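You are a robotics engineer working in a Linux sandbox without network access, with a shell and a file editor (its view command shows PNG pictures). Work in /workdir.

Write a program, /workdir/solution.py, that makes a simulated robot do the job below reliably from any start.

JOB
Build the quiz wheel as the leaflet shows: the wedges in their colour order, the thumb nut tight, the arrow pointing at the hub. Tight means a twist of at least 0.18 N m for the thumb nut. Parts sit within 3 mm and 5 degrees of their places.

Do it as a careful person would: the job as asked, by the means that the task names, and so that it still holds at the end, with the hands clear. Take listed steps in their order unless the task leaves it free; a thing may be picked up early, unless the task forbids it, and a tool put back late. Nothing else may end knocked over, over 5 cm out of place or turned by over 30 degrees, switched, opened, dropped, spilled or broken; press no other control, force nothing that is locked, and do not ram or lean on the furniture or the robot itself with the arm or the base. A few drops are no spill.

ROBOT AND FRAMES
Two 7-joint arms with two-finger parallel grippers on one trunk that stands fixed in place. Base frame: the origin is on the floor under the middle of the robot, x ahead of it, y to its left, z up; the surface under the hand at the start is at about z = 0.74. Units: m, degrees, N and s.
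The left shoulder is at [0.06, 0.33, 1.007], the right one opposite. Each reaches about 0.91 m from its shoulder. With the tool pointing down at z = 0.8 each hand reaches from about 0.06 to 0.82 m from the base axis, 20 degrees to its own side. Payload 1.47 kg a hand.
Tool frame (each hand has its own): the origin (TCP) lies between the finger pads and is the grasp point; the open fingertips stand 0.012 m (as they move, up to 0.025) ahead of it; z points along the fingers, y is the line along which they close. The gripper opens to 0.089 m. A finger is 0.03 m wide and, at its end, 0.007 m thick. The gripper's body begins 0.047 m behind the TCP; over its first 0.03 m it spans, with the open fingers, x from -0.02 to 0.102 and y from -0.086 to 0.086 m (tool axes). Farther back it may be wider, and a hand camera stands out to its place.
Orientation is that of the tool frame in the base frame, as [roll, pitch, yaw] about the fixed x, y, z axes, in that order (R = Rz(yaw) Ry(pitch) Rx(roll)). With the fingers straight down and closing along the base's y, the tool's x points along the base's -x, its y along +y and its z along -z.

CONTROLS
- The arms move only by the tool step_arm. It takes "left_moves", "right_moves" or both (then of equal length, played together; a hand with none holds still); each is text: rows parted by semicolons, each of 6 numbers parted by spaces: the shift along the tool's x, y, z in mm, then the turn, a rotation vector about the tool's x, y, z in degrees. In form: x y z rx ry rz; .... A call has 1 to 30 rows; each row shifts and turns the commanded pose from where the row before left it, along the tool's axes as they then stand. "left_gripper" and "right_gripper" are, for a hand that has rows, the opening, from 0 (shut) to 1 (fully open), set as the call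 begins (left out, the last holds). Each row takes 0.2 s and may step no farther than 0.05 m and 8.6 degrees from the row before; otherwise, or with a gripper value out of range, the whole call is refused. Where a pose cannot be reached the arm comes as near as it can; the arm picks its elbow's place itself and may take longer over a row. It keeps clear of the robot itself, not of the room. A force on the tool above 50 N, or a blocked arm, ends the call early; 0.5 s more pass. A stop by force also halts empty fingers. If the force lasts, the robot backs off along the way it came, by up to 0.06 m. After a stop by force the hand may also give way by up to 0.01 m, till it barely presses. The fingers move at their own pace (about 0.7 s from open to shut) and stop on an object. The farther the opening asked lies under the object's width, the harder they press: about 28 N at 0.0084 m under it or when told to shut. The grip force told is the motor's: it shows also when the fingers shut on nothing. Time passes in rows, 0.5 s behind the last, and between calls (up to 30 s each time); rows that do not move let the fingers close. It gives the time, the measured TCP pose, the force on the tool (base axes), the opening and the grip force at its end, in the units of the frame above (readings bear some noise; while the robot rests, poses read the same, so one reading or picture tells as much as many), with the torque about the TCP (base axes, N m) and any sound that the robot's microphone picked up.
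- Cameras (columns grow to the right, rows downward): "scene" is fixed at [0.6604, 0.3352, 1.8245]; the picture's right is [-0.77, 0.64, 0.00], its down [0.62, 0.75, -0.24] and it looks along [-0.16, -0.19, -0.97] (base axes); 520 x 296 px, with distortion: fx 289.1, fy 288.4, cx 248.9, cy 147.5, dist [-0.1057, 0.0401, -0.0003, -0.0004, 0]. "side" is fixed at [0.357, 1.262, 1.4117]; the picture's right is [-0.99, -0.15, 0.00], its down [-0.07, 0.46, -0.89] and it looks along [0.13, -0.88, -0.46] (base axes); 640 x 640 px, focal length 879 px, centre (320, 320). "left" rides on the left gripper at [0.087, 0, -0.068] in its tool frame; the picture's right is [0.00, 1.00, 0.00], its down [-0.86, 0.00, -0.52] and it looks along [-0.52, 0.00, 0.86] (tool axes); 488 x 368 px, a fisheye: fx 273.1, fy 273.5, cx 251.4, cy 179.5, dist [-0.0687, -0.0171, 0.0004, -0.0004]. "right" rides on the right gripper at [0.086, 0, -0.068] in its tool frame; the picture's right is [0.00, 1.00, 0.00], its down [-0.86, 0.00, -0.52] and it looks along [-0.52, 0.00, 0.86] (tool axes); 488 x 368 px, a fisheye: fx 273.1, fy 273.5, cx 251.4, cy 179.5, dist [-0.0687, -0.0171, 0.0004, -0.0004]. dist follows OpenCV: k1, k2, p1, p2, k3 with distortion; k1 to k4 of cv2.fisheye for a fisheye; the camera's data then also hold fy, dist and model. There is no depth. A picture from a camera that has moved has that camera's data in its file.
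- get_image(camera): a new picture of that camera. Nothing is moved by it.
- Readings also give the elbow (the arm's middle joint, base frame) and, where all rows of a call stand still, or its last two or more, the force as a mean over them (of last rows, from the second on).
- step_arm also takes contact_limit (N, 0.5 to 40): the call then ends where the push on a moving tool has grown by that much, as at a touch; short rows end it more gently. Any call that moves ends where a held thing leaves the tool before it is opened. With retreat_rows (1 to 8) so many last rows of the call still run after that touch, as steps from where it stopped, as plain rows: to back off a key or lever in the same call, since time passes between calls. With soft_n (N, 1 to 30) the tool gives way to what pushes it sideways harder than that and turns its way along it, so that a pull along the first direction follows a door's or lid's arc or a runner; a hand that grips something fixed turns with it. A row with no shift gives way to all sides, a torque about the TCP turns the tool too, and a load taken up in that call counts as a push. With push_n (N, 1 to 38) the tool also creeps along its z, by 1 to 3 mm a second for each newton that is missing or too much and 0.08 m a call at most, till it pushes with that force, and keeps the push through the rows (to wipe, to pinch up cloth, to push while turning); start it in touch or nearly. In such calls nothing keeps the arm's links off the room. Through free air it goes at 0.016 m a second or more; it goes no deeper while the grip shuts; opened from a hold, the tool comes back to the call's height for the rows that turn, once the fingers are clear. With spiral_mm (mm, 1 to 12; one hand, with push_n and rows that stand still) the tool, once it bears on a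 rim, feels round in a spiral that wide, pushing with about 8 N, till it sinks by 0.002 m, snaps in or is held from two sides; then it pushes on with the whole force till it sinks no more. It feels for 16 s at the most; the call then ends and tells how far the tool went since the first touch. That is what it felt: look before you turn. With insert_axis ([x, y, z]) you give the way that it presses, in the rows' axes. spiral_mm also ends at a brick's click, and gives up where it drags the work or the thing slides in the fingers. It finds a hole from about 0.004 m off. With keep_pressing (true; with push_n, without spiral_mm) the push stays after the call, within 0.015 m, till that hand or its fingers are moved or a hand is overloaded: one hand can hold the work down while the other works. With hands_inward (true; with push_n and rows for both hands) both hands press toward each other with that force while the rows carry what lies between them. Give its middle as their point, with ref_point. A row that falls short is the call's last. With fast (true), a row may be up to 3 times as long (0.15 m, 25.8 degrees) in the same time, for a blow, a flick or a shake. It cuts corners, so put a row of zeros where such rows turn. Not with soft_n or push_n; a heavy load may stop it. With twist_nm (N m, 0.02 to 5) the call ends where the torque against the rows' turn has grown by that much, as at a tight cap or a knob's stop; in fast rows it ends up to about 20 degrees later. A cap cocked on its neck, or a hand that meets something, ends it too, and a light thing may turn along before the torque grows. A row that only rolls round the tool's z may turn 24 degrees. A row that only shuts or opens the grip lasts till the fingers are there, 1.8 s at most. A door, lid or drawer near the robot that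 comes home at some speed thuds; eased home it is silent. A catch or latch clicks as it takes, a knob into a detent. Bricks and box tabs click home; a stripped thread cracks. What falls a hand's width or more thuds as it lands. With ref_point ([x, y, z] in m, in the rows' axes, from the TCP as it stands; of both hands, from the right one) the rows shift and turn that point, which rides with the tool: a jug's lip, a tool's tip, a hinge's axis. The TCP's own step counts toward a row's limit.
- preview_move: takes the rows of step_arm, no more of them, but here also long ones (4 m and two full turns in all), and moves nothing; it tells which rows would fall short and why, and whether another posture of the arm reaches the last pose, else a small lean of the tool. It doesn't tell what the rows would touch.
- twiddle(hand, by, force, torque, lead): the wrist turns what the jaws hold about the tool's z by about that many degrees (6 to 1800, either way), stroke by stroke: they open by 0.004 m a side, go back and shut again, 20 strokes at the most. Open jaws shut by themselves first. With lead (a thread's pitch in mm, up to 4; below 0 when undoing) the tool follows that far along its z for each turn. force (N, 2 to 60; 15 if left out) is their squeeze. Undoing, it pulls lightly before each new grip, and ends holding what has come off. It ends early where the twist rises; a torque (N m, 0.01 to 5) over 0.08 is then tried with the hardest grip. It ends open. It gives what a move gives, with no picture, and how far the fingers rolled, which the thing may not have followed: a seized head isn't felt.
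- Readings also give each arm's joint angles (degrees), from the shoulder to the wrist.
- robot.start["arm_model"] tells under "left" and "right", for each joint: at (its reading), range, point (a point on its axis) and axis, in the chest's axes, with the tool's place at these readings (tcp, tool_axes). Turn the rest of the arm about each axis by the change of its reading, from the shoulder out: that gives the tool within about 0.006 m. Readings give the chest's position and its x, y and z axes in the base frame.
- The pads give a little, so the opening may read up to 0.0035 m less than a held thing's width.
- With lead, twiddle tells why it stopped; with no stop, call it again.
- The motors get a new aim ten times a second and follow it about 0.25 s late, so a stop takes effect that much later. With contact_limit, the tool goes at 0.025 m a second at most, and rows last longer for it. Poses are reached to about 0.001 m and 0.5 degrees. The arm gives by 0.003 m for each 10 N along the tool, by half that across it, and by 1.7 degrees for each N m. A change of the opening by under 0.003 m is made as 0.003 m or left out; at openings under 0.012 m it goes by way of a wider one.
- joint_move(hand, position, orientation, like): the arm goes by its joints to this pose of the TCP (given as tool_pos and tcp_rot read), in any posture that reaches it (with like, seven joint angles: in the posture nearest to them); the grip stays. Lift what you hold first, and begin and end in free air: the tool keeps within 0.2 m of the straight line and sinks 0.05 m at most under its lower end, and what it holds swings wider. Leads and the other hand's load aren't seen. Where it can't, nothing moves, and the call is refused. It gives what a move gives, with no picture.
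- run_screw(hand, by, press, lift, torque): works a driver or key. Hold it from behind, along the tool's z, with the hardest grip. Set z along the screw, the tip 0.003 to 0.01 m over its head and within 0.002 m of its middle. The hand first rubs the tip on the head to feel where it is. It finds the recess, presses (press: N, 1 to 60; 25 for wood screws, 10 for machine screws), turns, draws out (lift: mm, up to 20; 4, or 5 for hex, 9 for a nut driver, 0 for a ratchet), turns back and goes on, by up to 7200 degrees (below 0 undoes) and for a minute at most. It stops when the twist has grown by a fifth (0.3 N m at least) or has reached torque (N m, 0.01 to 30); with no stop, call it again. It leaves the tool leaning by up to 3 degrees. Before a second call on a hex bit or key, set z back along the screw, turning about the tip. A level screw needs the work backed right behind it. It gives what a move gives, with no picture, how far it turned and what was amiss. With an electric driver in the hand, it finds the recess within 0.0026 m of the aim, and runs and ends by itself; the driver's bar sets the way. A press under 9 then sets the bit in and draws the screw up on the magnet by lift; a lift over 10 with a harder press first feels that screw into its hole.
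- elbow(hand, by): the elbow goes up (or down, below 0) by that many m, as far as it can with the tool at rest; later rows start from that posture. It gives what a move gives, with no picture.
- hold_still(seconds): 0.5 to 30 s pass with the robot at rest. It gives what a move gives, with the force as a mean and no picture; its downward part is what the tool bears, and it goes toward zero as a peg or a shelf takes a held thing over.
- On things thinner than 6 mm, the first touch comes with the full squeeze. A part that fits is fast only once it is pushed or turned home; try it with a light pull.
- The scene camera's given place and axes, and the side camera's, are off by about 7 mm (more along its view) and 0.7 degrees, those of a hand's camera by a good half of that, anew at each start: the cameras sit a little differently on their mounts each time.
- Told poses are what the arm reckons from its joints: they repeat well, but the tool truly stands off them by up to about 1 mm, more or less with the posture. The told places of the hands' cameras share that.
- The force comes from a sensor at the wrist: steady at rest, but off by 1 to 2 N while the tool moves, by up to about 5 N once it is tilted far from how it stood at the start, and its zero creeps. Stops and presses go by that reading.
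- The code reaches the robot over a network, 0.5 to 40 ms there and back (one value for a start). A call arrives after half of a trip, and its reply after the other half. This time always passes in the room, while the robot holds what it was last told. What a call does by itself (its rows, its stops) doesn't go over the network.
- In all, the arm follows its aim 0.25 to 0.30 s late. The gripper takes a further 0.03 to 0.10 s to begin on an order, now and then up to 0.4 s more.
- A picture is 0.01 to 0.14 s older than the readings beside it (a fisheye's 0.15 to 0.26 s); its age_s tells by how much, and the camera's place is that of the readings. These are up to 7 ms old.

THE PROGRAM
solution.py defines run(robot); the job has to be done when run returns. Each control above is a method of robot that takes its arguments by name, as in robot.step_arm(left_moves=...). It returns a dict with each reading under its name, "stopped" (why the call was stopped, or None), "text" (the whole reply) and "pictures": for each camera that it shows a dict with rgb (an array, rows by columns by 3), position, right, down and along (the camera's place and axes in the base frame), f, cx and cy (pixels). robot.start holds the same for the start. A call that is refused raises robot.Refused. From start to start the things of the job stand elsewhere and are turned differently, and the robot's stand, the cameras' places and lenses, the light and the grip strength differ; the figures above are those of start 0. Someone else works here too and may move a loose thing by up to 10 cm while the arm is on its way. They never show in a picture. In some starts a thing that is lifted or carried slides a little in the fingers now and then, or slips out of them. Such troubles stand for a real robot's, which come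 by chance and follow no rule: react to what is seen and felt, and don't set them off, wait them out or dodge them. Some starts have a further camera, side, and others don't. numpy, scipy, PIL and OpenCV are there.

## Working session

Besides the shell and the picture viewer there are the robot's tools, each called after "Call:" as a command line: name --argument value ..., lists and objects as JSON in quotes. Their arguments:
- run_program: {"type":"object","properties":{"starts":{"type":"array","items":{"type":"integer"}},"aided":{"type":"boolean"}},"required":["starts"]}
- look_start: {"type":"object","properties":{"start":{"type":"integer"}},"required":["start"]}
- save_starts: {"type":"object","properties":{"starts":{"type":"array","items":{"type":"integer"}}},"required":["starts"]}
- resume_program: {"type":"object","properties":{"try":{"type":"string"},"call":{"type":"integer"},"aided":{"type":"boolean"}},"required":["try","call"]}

Start 0 reads:
time_s: 0.0
left_tool_pos: [0.368, 0.2809, 1.0823]
left_tcp_rot: [-179.9, -0.1, -179.9]
left_force: [0.0, 0.0, 0.0]
left_ft_torque: [0.0, 0.0, 0.0]
left_grip_width: 0.0887
left_finger_force: 0.1
left_joint angles: [80.0, -53.3, -42.0, 124.7, -32.8, 98.6, -133.7]
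left_elbow: [0.058, 0.545, 1.213]
right_tool_pos: [0.4604, -0.0452, 1.0443]
right_tcp_rot: [180.0, 0.0, -179.9]
right_force: [0.0, 0.0, 0.0]
right_ft_torque: [0.0, 0.0, 0.0]
right_grip_width: 0.0887
right_finger_force: 0.0
right_joint angles: [30.5, 2.3, 5.0, 101.6, -0.2, 76.1, -144.5]
right_elbow: [0.1131, -0.2942, 1.2979]
chest position: [0.0001, -0.0001, 1.0071]
chest axes: [[1.0, 0.0004, 0.0], [-0.0004, 1.0, 0.0], [0.0, 0.0, 1.0]]
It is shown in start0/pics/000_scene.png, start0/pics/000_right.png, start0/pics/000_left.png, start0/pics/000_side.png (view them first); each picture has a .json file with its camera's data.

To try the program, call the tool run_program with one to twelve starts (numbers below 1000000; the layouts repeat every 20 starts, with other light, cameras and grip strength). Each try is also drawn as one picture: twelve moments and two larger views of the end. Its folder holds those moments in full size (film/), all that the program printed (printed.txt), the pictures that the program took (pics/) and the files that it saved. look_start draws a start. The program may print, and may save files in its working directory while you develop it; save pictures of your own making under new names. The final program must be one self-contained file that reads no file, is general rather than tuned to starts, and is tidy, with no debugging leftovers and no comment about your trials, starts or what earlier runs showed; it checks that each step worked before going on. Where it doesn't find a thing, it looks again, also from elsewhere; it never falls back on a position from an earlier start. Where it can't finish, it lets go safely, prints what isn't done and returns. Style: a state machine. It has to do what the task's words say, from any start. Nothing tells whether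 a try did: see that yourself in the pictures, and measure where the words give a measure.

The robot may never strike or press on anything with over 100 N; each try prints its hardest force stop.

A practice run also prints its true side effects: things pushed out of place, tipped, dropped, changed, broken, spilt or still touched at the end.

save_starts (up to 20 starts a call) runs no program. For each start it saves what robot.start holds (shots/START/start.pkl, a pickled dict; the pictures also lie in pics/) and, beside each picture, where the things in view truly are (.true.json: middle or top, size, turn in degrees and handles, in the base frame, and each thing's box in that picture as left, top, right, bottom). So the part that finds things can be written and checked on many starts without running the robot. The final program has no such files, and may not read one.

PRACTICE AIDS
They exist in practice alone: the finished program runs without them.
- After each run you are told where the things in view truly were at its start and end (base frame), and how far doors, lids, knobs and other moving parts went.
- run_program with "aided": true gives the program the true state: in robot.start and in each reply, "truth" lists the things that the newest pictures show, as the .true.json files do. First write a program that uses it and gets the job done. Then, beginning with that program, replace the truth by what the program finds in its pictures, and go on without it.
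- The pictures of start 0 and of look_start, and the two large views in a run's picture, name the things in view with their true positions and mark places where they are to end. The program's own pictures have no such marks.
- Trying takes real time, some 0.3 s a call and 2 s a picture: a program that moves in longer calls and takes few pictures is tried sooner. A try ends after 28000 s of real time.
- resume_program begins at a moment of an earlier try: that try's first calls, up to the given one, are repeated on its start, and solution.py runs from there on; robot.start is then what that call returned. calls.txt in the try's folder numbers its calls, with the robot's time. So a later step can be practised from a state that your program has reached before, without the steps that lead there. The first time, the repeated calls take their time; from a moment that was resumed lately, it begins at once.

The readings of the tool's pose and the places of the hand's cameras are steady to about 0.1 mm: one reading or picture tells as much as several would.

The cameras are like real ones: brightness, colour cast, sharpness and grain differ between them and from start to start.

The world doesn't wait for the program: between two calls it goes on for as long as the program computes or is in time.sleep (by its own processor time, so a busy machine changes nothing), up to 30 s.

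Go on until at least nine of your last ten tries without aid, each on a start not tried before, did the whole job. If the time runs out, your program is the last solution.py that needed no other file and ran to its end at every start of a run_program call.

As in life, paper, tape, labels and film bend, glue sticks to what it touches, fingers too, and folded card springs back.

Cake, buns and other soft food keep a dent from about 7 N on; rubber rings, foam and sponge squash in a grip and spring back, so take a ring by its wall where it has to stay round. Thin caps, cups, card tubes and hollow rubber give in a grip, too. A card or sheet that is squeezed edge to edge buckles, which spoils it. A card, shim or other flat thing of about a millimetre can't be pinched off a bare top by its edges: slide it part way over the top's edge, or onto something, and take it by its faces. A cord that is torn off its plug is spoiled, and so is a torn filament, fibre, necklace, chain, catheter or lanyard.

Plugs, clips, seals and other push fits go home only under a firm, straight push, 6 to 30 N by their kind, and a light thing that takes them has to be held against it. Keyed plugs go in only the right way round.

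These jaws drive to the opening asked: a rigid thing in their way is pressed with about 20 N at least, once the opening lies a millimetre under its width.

```bash
cd /workdir; ls -laR . | head -50; cat start0/pics/*.json; nproc; free -g; python3 -c "import cv2, scipy, numpy; print(cv2.__version__, scipy.__version__, numpy.__version__)"; pip list 2>/dev/null
```

```text
.:
total 16
drwxr-xr-x  4 agent agent 4096 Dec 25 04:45 .
drwxr-xr-x 22 root  root  4096 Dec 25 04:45 ..
drwxr-xr-x  2 agent agent 4096 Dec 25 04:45 pics
drwxr-xr-x  3 agent agent 4096 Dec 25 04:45 start0

./pics:
total 8
drwxr-xr-x 2 agent agent 4096 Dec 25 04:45 .
drwxr-xr-x 4 agent agent 4096 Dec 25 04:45 ..

./start0:
total 12
drwxr-xr-x 3 agent agent 4096 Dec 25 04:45 .
drwxr-xr-x 4 agent agent 4096 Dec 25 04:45 ..
drwxr-xr-x 2 agent agent 4096 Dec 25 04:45 pics

./start0/pics:
total 1436
drwxr-xr-x 2 agent agent   4096 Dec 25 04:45 .
drwxr-xr-x 3 agent agent   4096 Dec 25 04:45 ..
-rw-r--r-- 1 agent agent    273 Jan  1  1970 000_left.json
-rw-r--r-- 1 agent agent 286182 Jan  1  1970 000_left.png
-rw-r--r-- 1 agent agent    274 Jan  1  1970 000_right.json
-rw-r--r-- 1 agent agent 292348 Jan  1  1970 000_right.png
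-rw-r--r-- 1 agent agent    277 Jan  1  1970 000_scene.json
-rw-r--r-- 1 agent agent 246824 Jan  1  1970 000_scene.png
-rw-r--r-- 1 agent agent    194 Jan  1  1970 000_side.json
-rw-r--r-- 1 agent agent 612571 Jan  1  1970 000_side.png
{"position": [0.2823, 0.281, 1.1506], "right": [-0.0031, 1.0, -0.0007], "down": [0.8556, 0.0029, 0.5176], "along": [0.5176, 0.0011, -0.8556], "f": 273.1, "cx": 251.4, "cy": 179.5, "fy": 273.5, "dist": [-0.0687, -0.0171, 0.0004, -0.0004], "model": "fisheye", "age_s": 0.217}{"position": [0.3734, -0.0448, 1.1122], "right": [-0.0026, 1.0, 0.0005], "down": [0.8553, 0.0019, 0.5182], "along": [0.5182, 0.0018, -0.8553], "f": 273.1, "cx": 251.4, "cy": 179.5, "fy": 273.5, "dist": [-0.0687, -0.0171, 0.0004, -0.0004], "model": "fisheye", "age_s": 0.202}{"position": [0.6604, 0.3352, 1.8245], "right": [-0.7702, 0.6378, 0.0], "down": [0.6184, 0.7468, -0.2446], "along": [-0.156, -0.1884, -0.9696], "f": 289.1, "cx": 248.9, "cy": 147.5, "fy": 288.4, "dist": [-0.1057, 0.0401, -0.0003, -0.0004, 0], "model": "radial", "age_s": 0.039}{"position": [0.357, 1.262, 1.4117], "right": [-0.9888, -0.149, 0.0], "down": [-0.069, 0.458, -0.8863], "along": [0.1321, -0.8764, -0.4631], "f": 879.2, "cx": 320.0, "cy": 320.0, "age_s": 0.055}2
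               total        used        free      shared  buff/cache   available
Mem:               3           0           3           0           0           3
Swap:              0           0           0
4.12.0 1.16.1 2.3.5
```

View /workdir/start0/pics/000_scene.png

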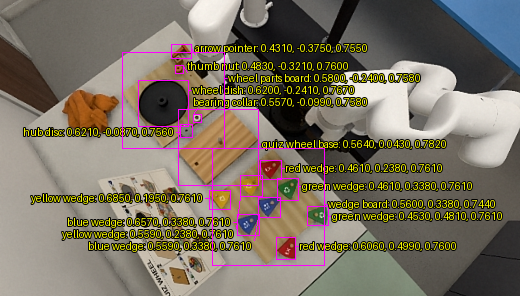

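View /workdir/start0/pics/000_right.png

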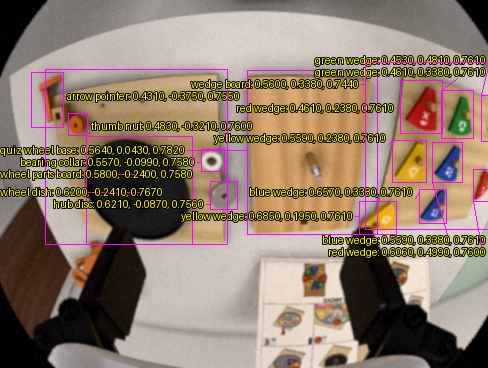

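View /workdir/start0/pics/000_left.png

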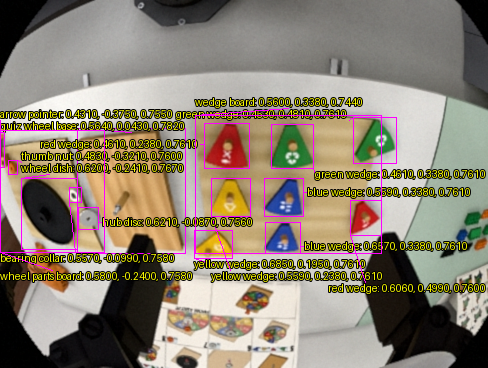

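View /workdir/start0/pics/000_side.png

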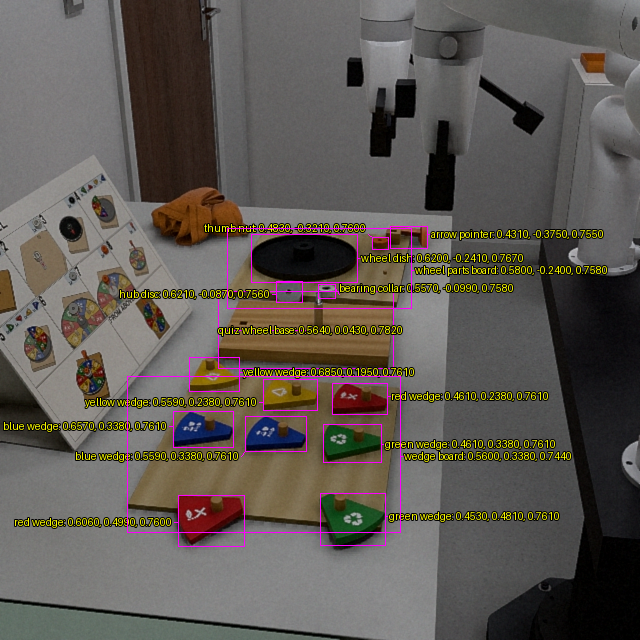

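Call:
save_starts --starts '[0,1,2,3,4,5,6,7,8,9,10,11,12,13,14,15,16,17,18,19]'

```text
shots/0: start.pkl, pics/000_scene.true.json, pics/000_right.true.json, pics/000_left.true.json, pics/000_side.true.json
shots/1: start.pkl, pics/000_scene.true.json, pics/000_right.true.json, pics/000_left.true.json, pics/000_side.true.json
shots/2: start.pkl, pics/000_scene.true.json, pics/000_right.true.json, pics/000_left.true.json, pics/000_side.true.json
shots/3: start.pkl, pics/000_scene.true.json, pics/000_right.true.json, pics/000_left.true.json, pics/000_side.true.json
shots/4: start.pkl, pics/000_scene.true.json, pics/000_right.true.json, pics/000_left.true.json, pics/000_side.true.json
shots/5: start.pkl, pics/000_scene.true.json, pics/000_right.true.json, pics/000_left.true.json, pics/000_side.true.json
shots/6: start.pkl, pics/000_scene.true.json, pics/000_right.true.json, pics/000_left.true.json, pics/000_side.true.json
shots/7: start.pkl, pics/000_scene.true.json, pics/000_right.true.json, pics/000_left.true.json, pics/000_side.true.json
shots/8: start.pkl, pics/000_scene.true.json, pics/000_right.true.json, pics/000_left.true.json, pics/000_side.true.json
shots/9: start.pkl, pics/000_scene.true.json, pics/000_right.true.json, pics/000_left.true.json, pics/000_side.true.json
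shots/10: start.pkl, pics/000_scene.true.json, pics/000_right.true.json, pics/000_left.true.json, pics/000_side.true.json
shots/11: start.pkl, pics/000_scene.true.json, pics/000_right.true.json, pics/000_left.true.json, pics/000_side.true.json
shots/12: start.pkl, pics/000_scene.true.json, pics/000_right.true.json, pics/000_left.true.json, pics/000_side.true.json
shots/13: start.pkl, pics/000_scene.true.json, pics/000_right.true.json, pics/000_left.true.json, pics/000_side.true.json
shots/14: start.pkl, pics/000_scene.true.json, pics/000_right.true.json, pics/000_left.true.json, pics/000_side.true.json
shots/15: start.pkl, pics/000_scene.true.json, pics/000_right.true.json, pics/000_left.true.json, pics/000_side.true.json
shots/16: start.pkl, pics/000_scene.true.json, pics/000_right.true.json, pics/000_left.true.json, pics/000_side.true.json
shots/17: start.pkl, pics/000_scene.true.json, pics/000_right.true.json, pics/000_left.true.json, pics/000_side.true.json
shots/18: start.pkl, pics/000_scene.true.json, pics/000_right.true.json, pics/000_left.true.json, pics/000_side.true.json
shots/19: start.pkl, pics/000_scene.true.json, pics/000_right.true.json, pics/000_left.true.json, pics/000_side.true.json
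```

```bash
cd /workdir; ls -R shots/0 shots/1; cat shots/0/pics/000_scene.true.json; python3 -c "
import pickle
d=pickle.load(open('shots/0/start.pkl','rb'))
for k,v in d.items():
    if k!='pictures': print(k, v)
for k,v in d['pictures'].items(): print(k, {a:(b if a!='rgb' else b.shape) for a,b in v.items()})
"
```

```text
shots/0:
pics
start.pkl

shots/0/pics:
000_left.json
000_left.png
000_left.true.json
000_right.json
000_right.png
000_right.true.json
000_scene.json
000_scene.png
000_scene.true.json
000_side.json
000_side.png
000_side.true.json

shots/1:
pics
start.pkl

shots/1/pics:
000_left.json
000_left.png
000_left.true.json
000_right.json
000_right.png
000_right.true.json
000_scene.json
000_scene.png
000_scene.true.json
000_side.json
000_side.png
000_side.true.json
{"time_s": 0.0, "things": [{"name": "quiz wheel base", "centre": [0.564, 0.043, 0.782], "size": [0.17, 0.26, 0.084], "yaw": -88.0, "tilt": 0, "foot_top_z": [0.74, 0.823], "box": [178, 109, 258, 185]}, {"name": "bearing collar", "centre": [0.557, -0.099, 0.758], "size": [0.03, 0.03, 0.012], "yaw": -115.0, "tilt": 0, "foot_top_z": [0.752, 0.764], "box": [193, 114, 201, 122]}, {"name": "wheel dish", "centre": [0.62, -0.241, 0.767], "size": [0.2, 0.2, 0.03], "yaw": 89.0, "tilt": 0, "foot_top_z": [0.752, 0.782], "box": [138, 80, 188, 126]}, {"name": "blue wedge", "centre": [0.657, 0.338, 0.761], "size": [0.072, 0.074, 0.026], "yaw": -92.0, "tilt": 0, "foot_top_z": [0.748, 0.774], "box": [237, 214, 259, 235]}, {"name": "yellow wedge", "centre": [0.685, 0.195, 0.761], "size": [0.072, 0.074, 0.026], "yaw": 22.0, "tilt": 0, "foot_top_z": [0.748, 0.774], "box": [209, 190, 230, 209]}, {"name": "red wedge", "centre": [0.461, 0.238, 0.761], "size": [0.072, 0.074, 0.026], "yaw": -98.0, "tilt": 0, "foot_top_z": [0.748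, 0.774], "box": [260, 160, 281, 179]}, {"name": "green wedge", "centre": [0.461, 0.338, 0.761], "size": [0.072, 0.074, 0.026], "yaw": -84.0, "tilt": 0, "foot_top_z": [0.748, 0.774], "box": [277, 178, 298, 200]}, {"name": "blue wedge", "centre": [0.559, 0.338, 0.761], "size": [0.072, 0.074, 0.026], "yaw": -99.0, "tilt": 0, "foot_top_z": [0.748, 0.774], "box": [258, 197, 280, 217]}, {"name": "yellow wedge", "centre": [0.559, 0.238, 0.761], "size": [0.072, 0.074, 0.026], "yaw": -93.0, "tilt": 0, "foot_top_z": [0.748, 0.774], "box": [240, 175, 262, 196]}, {"name": "red wedge", "centre": [0.606, 0.499, 0.76], "size": [0.072, 0.074, 0.026], "yaw": -64.0, "tilt": 9, "foot_top_z": [0.739, 0.78], "box": [276, 237, 295, 259]}, {"name": "green wedge", "centre": [0.453, 0.481, 0.761], "size": [0.072, 0.074, 0.026], "yaw": 46.0, "tilt": 0, "foot_top_z": [0.748, 0.774], "box": [307, 206, 328, 225]}, {"name": "hub disc", "centre": [0.621, -0.087, 0.756], "size": [0.046, 0.046, 0.009], "yaw": -79.0, "tilt": 32, "foot_top_z": [0.737, 0.774], "box": [180, 124, 192, 137]}, {"name": "arrow pointer", "centre": [0.431, -0.375, 0.755], "size": [0.028, 0.05, 0.074], "yaw": -56.0, "tilt": 99, "foot_top_z": [0.727, 0.782], "box": [171, 44, 191, 58]}, {"name": "thumb nut", "centre": [0.483, -0.321, 0.76], "size": [0.032, 0.032, 0.016], "yaw": -40.0, "tilt": 0, "foot_top_z": [0.752, 0.768], "box": [175, 65, 183, 73]}, {"name": "wheel parts board", "centre": [0.58, -0.24, 0.758], "size": [0.304, 0.3, 0.036], "yaw": -91.0, "tilt": 0, "foot_top_z": [0.74, 0.776], "box": [122, 52, 224, 148]}, {"name": "wedge board", "centre": [0.56, 0.338, 0.744], "size": [0.304, 0.3, 0.008], "yaw": -90.0, "tilt": 0, "foot_top_z": [0.74, 0.748], "box": [212, 148, 324, 265]}]}stopped None
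text time_s: 0.0
left_tool_pos: [0.368, 0.2809, 1.0823]
left_tcp_rot: [-179.9, -0.1, -179.9]
left_force: [0.0, 0.0, 0.0]
left_ft_torque: [0.0, 0.0, 0.0]
left_grip_width: 0.0887
left_finger_force: 0.1
left_joint angles: [80.0, -53.3, -42.0, 124.7, -32.8, 98.6, -133.7]
left_elbow: [0.058, 0.545, 1.213]
right_tool_pos: [0.4604, -0.0452, 1.0443]
right_tcp_rot: [180.0, 0.0, -179.9]
right_force: [0.0, 0.0, 0.0]
right_ft_torque: [0.0, 0.0, 0.0]
right_grip_width: 0.0887
right_finger_force: 0.0
right_joint angles: [30.5, 2.3, 5.0, 101.6, -0.2, 76.1, -144.5]
right_elbow: [0.1131, -0.2942, 1.2979]
chest position: [0.0001, -0.0001, 1.0071]
chest axes: [[1.0, 0.0004, 0.0], [-0.0004, 1.0, 0.0], [0.0, 0.0, 1.0]]
time_s 0.0
left_tool_pos [0.368, 0.2809, 1.0823]
left_tcp_rot [-179.9, -0.1, -179.9]
left_force [0.0, 0.0, 0.0]
left_ft_torque [0.0, 0.0, 0.0]
left_grip_width 0.0887
left_finger_force 0.1
left_joint angles [80.0, -53.3, -42.0, 124.7, -32.8, 98.6, -133.7]
left_elbow [0.058, 0.545, 1.213]
right_tool_pos [0.4604, -0.0452, 1.0443]
right_tcp_rot [180.0, 0.0, -179.9]
right_force [0.0, 0.0, 0.0]
right_ft_torque [0.0, 0.0, 0.0]
right_grip_width 0.0887
right_finger_force 0.0
right_joint angles [30.5, 2.3, 5.0, 101.6, -0.2, 76.1, -144.5]
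right_elbow [0.1131, -0.2942, 1.2979]
chest position [0.0001, -0.0001, 1.0071]
chest axes [[1.0, 0.0004, 0.0], [-0.0004, 1.0, 0.0], [0.0, 0.0, 1.0]]
arm_model {'left': {'at': [80.03, -53.33, -41.97, 124.7, -32.76, 98.62, -133.66], 'range': [[-175.0, 175.0], [-116.0, 118.0], [-175.0, 175.0], [-3.0, 181.0], [-175.0, 175.0], [-95.0, 178.0], [-175.0, 175.0]], 'point': [[0.06, 0.33, 0.0], [0.06, 0.33, 0.0], [0.0193, 0.5614, 0.175], [0.0579, 0.5446, 0.2063], [0.3157, 0.3361, 0.3221], [0.3157, 0.3361, 0.3221], [0.3682, 0.2811, 0.2252]], 'axis': [[0.0, 0.0, -1.0], [0.9849, 0.1732, 0.0], [0.1389, -0.7899, -0.5973], [0.6631, 0.5221, -0.5363], [-0.6838, 0.7141, -0.1502], [0.7224, 0.6914, -0.0016], [0.0009, 0.0014, 1.0]], 'slides': [False, False, False, False, False, False, False], 'tcp': [0.368, 0.2809, 0.0754], 'tool_axes': [[-1.0, -0.0015, 0.0009], [-0.0015, 1.0, -0.0014], [-0.0009, -0.0014, -1.0]]}, 'right': {'at': [30.48, 2.3, 5.04, 101.58, -0.2, 76.13, -144.49], 'range': [[-175.0, 175.0], [-116.0, 118.0], [-175.0, 175.0], [-3.0, 181.0], [-175.0, 175.0], [-95.0, 178.0], [-175.0, 175.0]], 'point': [[0.06, -0.33, 0.0], [0.06, -0.33, 0.0], [0.0702, -0.324, 0.2928], [0.1128, -0.2935, 0.2907], [0.3986, -0.0896, 0.2838], [0.3986, -0.0896, 0.2838], [0.4604, -0.0454, 0.1868]], 'axis': [[0.0, 0.0, 1.0], [-0.5072, 0.8618, 0.0], [0.0346, 0.0204, 0.9992], [-0.5809, 0.814, 0.0035], [0.7897, 0.5647, -0.2397], [-0.5816, 0.8135, 0.0001], [-0.0001, 0.0001, -1.0]], 'slides': [False, False, False, False, False, False, False], 'tcp': [0.4604, -0.0454, 0.037], 'tool_axes': [[-1.0, -0.001, 0.0001], [-0.001, 1.0, 0.0001], [-0.0001, 0.0001, -1.0]]}}
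scene {'position': array([0.6604, 0.3352, 1.8245]), 'right': array([-0.7702,  0.6378,  0.    ]), 'down': array([ 0.6184,  0.7468, -0.2446]), 'along': array([-0.156 , -0.1884, -0.9696]), 'f': 289.1, 'cx': 248.9, 'cy': 147.5, 'fy': 288.4, 'dist': array([-0.1057,  0.0401, -0.0003, -0.0004,  0.    ]), 'model': 'radial', 'age_s': 0.039, 'rgb': (296, 520, 3)}
right {'position': array([ 0.3734, -0.0448,  1.1122]), 'right': array([-2.6e-03,  1.0e+00,  5.0e-04]), 'down': array([0.8553, 0.0019, 0.5182]), 'along': array([ 0.5182,  0.0018, -0.8553]), 'f': 273.1, 'cx': 251.4, 'cy': 179.5, 'fy': 273.5, 'dist': array([-0.0687, -0.0171,  0.0004, -0.0004]), 'model': 'fisheye', 'age_s': 0.202, 'rgb': (368, 488, 3)}
left {'position': array([0.2823, 0.281 , 1.1506]), 'right': array([-3.1e-03,  1.0e+00, -7.0e-04]), 'down': array([0.8556, 0.0029, 0.5176]), 'along': array([ 0.5176,  0.0011, -0.8556]), 'f': 273.1, 'cx': 251.4, 'cy': 179.5, 'fy': 273.5, 'dist': array([-0.0687, -0.0171,  0.0004, -0.0004]), 'model': 'fisheye', 'age_s': 0.217, 'rgb': (368, 488, 3)}
side {'position': array([0.357 , 1.262 , 1.4117]), 'right': array([-0.9888, -0.149 ,  0.    ]), 'down': array([-0.069 ,  0.458 , -0.8863]), 'along': array([ 0.1321, -0.8764, -0.4631]), 'f': 879.2, 'cx': 320.0, 'cy': 320.0, 'age_s': 0.055, 'rgb': (640, 640, 3)}
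```

```bash
cd /workdir; mkdir -p v; cat > t1.py <<'E'
import pickle, cv2, numpy as np, json, glob
for cam,sc in (('scene',1),('side',0.75),('left',1),('right',1)):
    ims=[]
    for s in range(20):
        d=pickle.load(open(f'shots/{s}/start.pkl','rb'))
        if cam not in d['pictures']: continue
        im=d['pictures'][cam]['rgb'][:,:,::-1].copy()
        if cam=='scene': print(s, im.shape, list(d['pictures']), d['left_tool_pos'], d['right_tool_pos'], d['left_tcp_rot'], d['right_tcp_rot'], d['pictures']['scene']['position'], d['pictures']['left']['rgb'].shape, d['pictures']['left']['f'], d['chest position'])
        im=cv2.resize(im,{'scene':(520,296),'side':(480,480)}.get(cam,(488,368)))
        cv2.putText(im,str(s),(5,20),0,0.7,(0,255,255),2)
        ims.append(im)
    while len(ims)%4: ims.append(ims[0]*0)
    cv2.imwrite(f'v/all_{cam}.jpg',np.vstack([np.hstack(ims[i:i+4]) for i in range(0,len(ims),4)]))
E
python3 t1.py
```

```text
0 (296, 520, 3) ['scene', 'right', 'left', 'side'] [0.368, 0.2809, 1.0823] [0.4604, -0.0452, 1.0443] [-179.9, -0.1, -179.9] [180.0, 0.0, -179.9] [0.6604 0.3352 1.8245] (368, 488, 3) 273.1 [0.0001, -0.0001, 1.0071]
1 (296, 520, 3) ['scene', 'right', 'left', 'side'] [0.3963, 0.5034, 1.0528] [0.4596, 0.0477, 1.044] [180.0, 0.0, 180.0] [-179.9, 0.0, 180.0] [0.1062 0.2199 1.8564] (368, 488, 3) 273.1 [0.0, -0.0, 1.0068]
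2 (296, 520, 3) ['scene', 'right', 'left', 'side'] [0.4281, 0.1755, 1.0472] [0.4514, -0.1006, 0.9878] [180.0, 0.1, 179.8] [-179.9, 0.0, -179.9] [ 0.6353 -0.0112  2.2094] (368, 488, 3) 273.1 [-0.0001, 0.0002, 1.007]
3 (296, 520, 3) ['scene', 'right', 'left', 'side'] [0.4589, 0.2039, 1.0416] [0.3652, -0.1435, 1.0823] [180.0, 0.0, -179.9] [-180.0, 0.0, 179.8] [ 0.3486 -0.1034  1.8596] (368, 488, 3) 273.1 [-0.0, 0.0, 1.007]
4 (296, 520, 3) ['scene', 'right', 'left', 'side'] [0.4118, 0.2105, 1.0693] [0.3765, -0.1073, 1.0839] [179.9, -0.1, -180.0] [180.0, 0.0, 180.0] [ 0.3995 -0.2041  1.8411] (368, 488, 3) 273.1 [-0.0001, 0.0001, 1.0069]
5 (296, 520, 3) ['scene', 'right', 'left', 'side'] [0.4831, 0.3973, 1.0238] [0.4593, -0.0579, 1.035] [179.9, 0.0, -180.0] [-180.0, 0.0, -180.0] [0.1738 0.1199 1.8368] (368, 488, 3) 273.1 [0.0, 0.0003, 1.0068]
6 (296, 520, 3) ['scene', 'right', 'left', 'side'] [0.3598, 0.2909, 1.0931] [0.447, -0.1192, 1.0546] [179.9, -0.1, -180.0] [-180.0, 0.0, -180.0] [ 0.2146 -0.2752  1.8266] (368, 488, 3) 273.1 [-0.0002, 0.0001, 1.007]
7 (296, 520, 3) ['scene', 'right', 'left', 'side'] [0.4712, 0.3616, 1.0436] [0.3851, -0.071, 1.087] [-180.0, 0.0, -180.0] [179.9, 0.0, 179.9] [0.1707 0.0318 1.8058] (368, 488, 3) 273.1 [0.0002, 0.0, 1.0072]
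8 (296, 520, 3) ['scene', 'right', 'left', 'side'] [0.4215, 0.31, 1.0358] [0.5142, -0.0595, 1.0347] [-180.0, 0.0, 180.0] [-180.0, -0.1, -180.0] [0.3558 0.2163 1.8686] (368, 488, 3) 273.1 [-0.0, -0.0001, 1.0069]
9 (296, 520, 3) ['scene', 'right', 'left', 'side'] [0.3982, 0.2355, 1.0935] [0.4501, -0.1084, 1.0526] [179.9, 0.0, 179.8] [180.0, 0.0, 180.0] [0.7955 0.1557 1.7707] (368, 488, 3) 273.1 [-0.0, -0.0001, 1.0069]
10 (296, 520, 3) ['scene', 'right', 'left', 'side'] [0.4171, 0.4864, 1.067] [0.4621, -0.0235, 1.0368] [179.9, 0.0, 179.9] [180.0, 0.0, 180.0] [0.0067 0.0997 1.833 ] (368, 488, 3) 273.1 [-0.0001, -0.0, 1.0072]
11 (296, 520, 3) ['scene', 'right', 'left', 'side'] [0.3811, 0.261, 1.067] [0.3871, -0.0523, 1.0888] [-179.9, 0.0, 179.9] [180.0, -0.1, 179.9] [ 0.3902 -0.1556  1.8277] (368, 488, 3) 273.1 [0.0001, 0.0002, 1.007]
12 (296, 520, 3) ['scene', 'right', 'left', 'side'] [0.4235, 0.2788, 1.0097] [0.3698, -0.1291, 1.0901] [-180.0, 0.1, -179.9] [-179.9, -0.1, -179.9] [0.0252 0.0871 1.8207] (368, 488, 3) 273.1 [-0.0002, -0.0002, 1.0068]
13 (296, 520, 3) ['scene', 'right', 'left', 'side'] [0.4563, 0.4343, 1.0356] [0.3885, 0.0494, 1.0688] [-179.9, -0.2, -179.7] [-180.0, 0.0, -180.0] [0.6579 0.0878 1.8298] (368, 488, 3) 273.1 [0.0001, 0.0, 1.0069]
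14 (296, 520, 3) ['scene', 'right', 'left', 'side'] [0.4672, 0.4389, 1.0185] [0.4604, -0.0458, 1.0197] [180.0, 0.0, -179.9] [-180.0, 0.0, -180.0] [0.7871 0.0662 1.8147] (368, 488, 3) 273.1 [-0.0, -0.0002, 1.007]
15 (296, 520, 3) ['scene', 'right', 'left', 'side'] [0.4276, 0.3942, 1.0387] [0.383, -0.081, 1.0632] [-180.0, -0.1, 180.0] [-180.0, 0.0, -180.0] [ 0.3561 -0.0826  1.832 ] (368, 488, 3) 273.1 [0.0, 0.0001, 1.0069]
16 (296, 520, 3) ['scene', 'right', 'left', 'side'] [0.4496, 0.457, 1.0341] [0.4615, 0.0332, 1.0136] [-179.9, -0.1, -179.9] [-180.0, 0.0, 180.0] [0.1064 0.1672 2.2291] (368, 488, 3) 273.1 [0.0, -0.0, 1.007]
17 (296, 520, 3) ['scene', 'right', 'left', 'side'] [0.447, 0.424, 1.0477] [0.4608, -0.0456, 1.0289] [180.0, -0.1, 179.9] [180.0, -0.1, 180.0] [ 0.1249 -0.2202  2.1008] (368, 488, 3) 273.1 [0.0, 0.0001, 1.007]
18 (296, 520, 3) ['scene', 'right', 'left', 'side'] [0.4323, 0.4431, 1.0853] [0.4613, -0.0265, 1.0898] [180.0, 0.0, -180.0] [-179.9, 0.0, 180.0] [0.1154 0.1482 1.8532] (368, 488, 3) 273.1 [0.0, 0.0001, 1.0071]
19 (296, 520, 3) ['scene', 'right', 'left', 'side'] [0.3758, 0.2699, 1.081] [0.3735, -0.1179, 1.0753] [-180.0, 0.0, 180.0] [180.0, 0.0, 180.0] [0.1733 0.0105 1.8543] (368, 488, 3) 273.1 [0.0, -0.0001, 1.0071]
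```

View /workdir/v/all_scene.jpg

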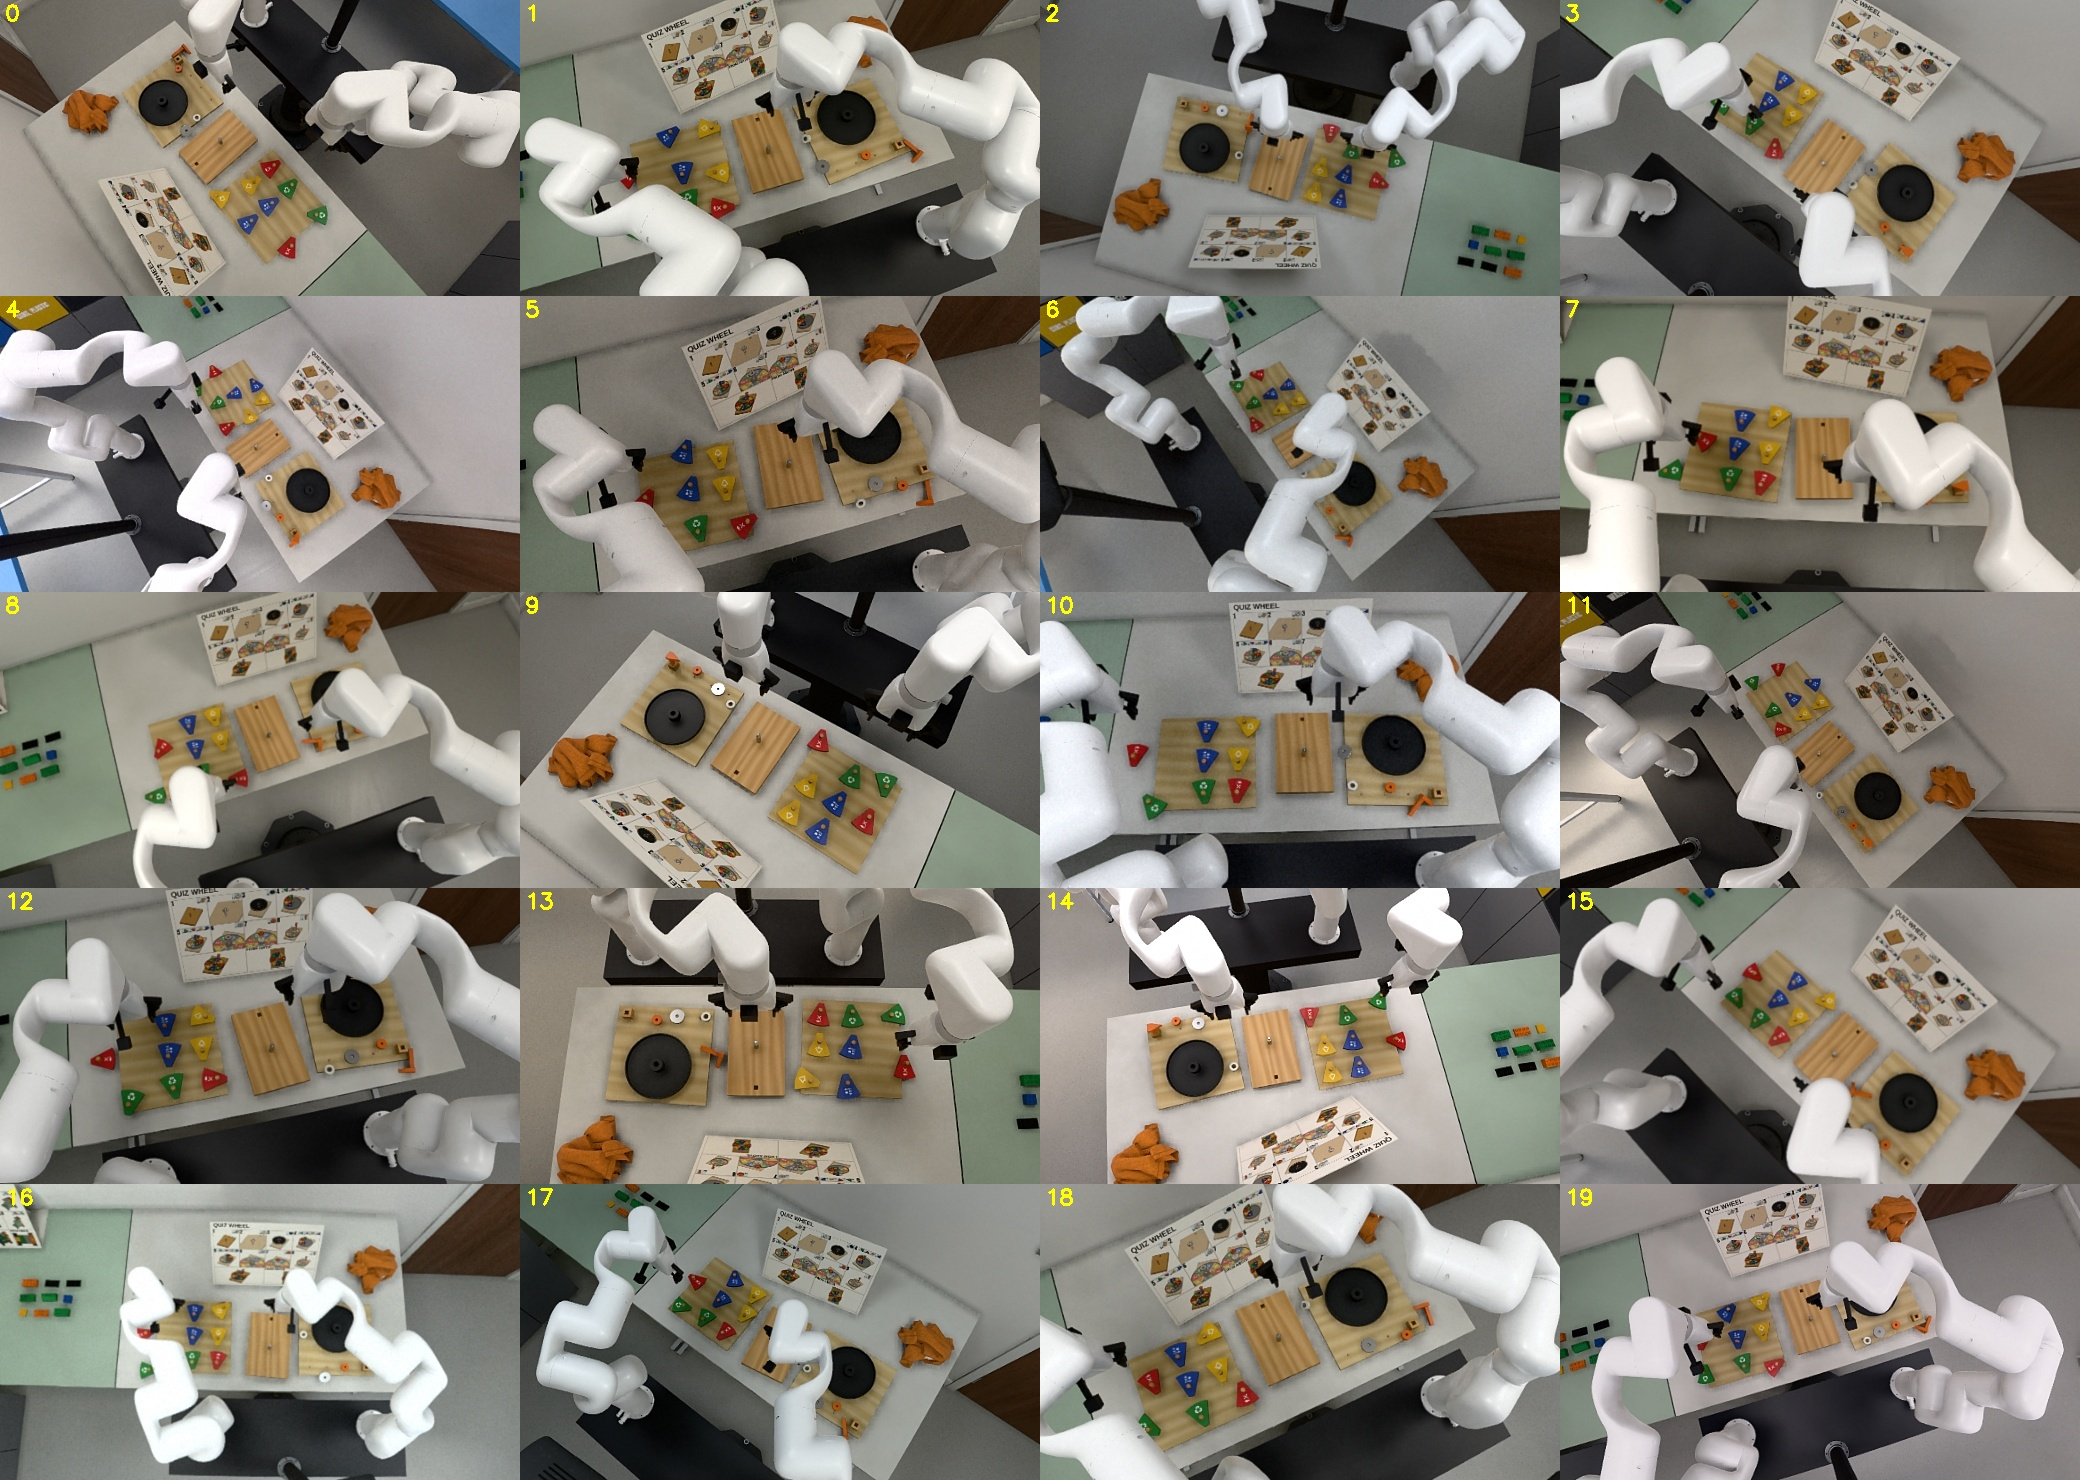

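View /workdir/v/all_side.jpg

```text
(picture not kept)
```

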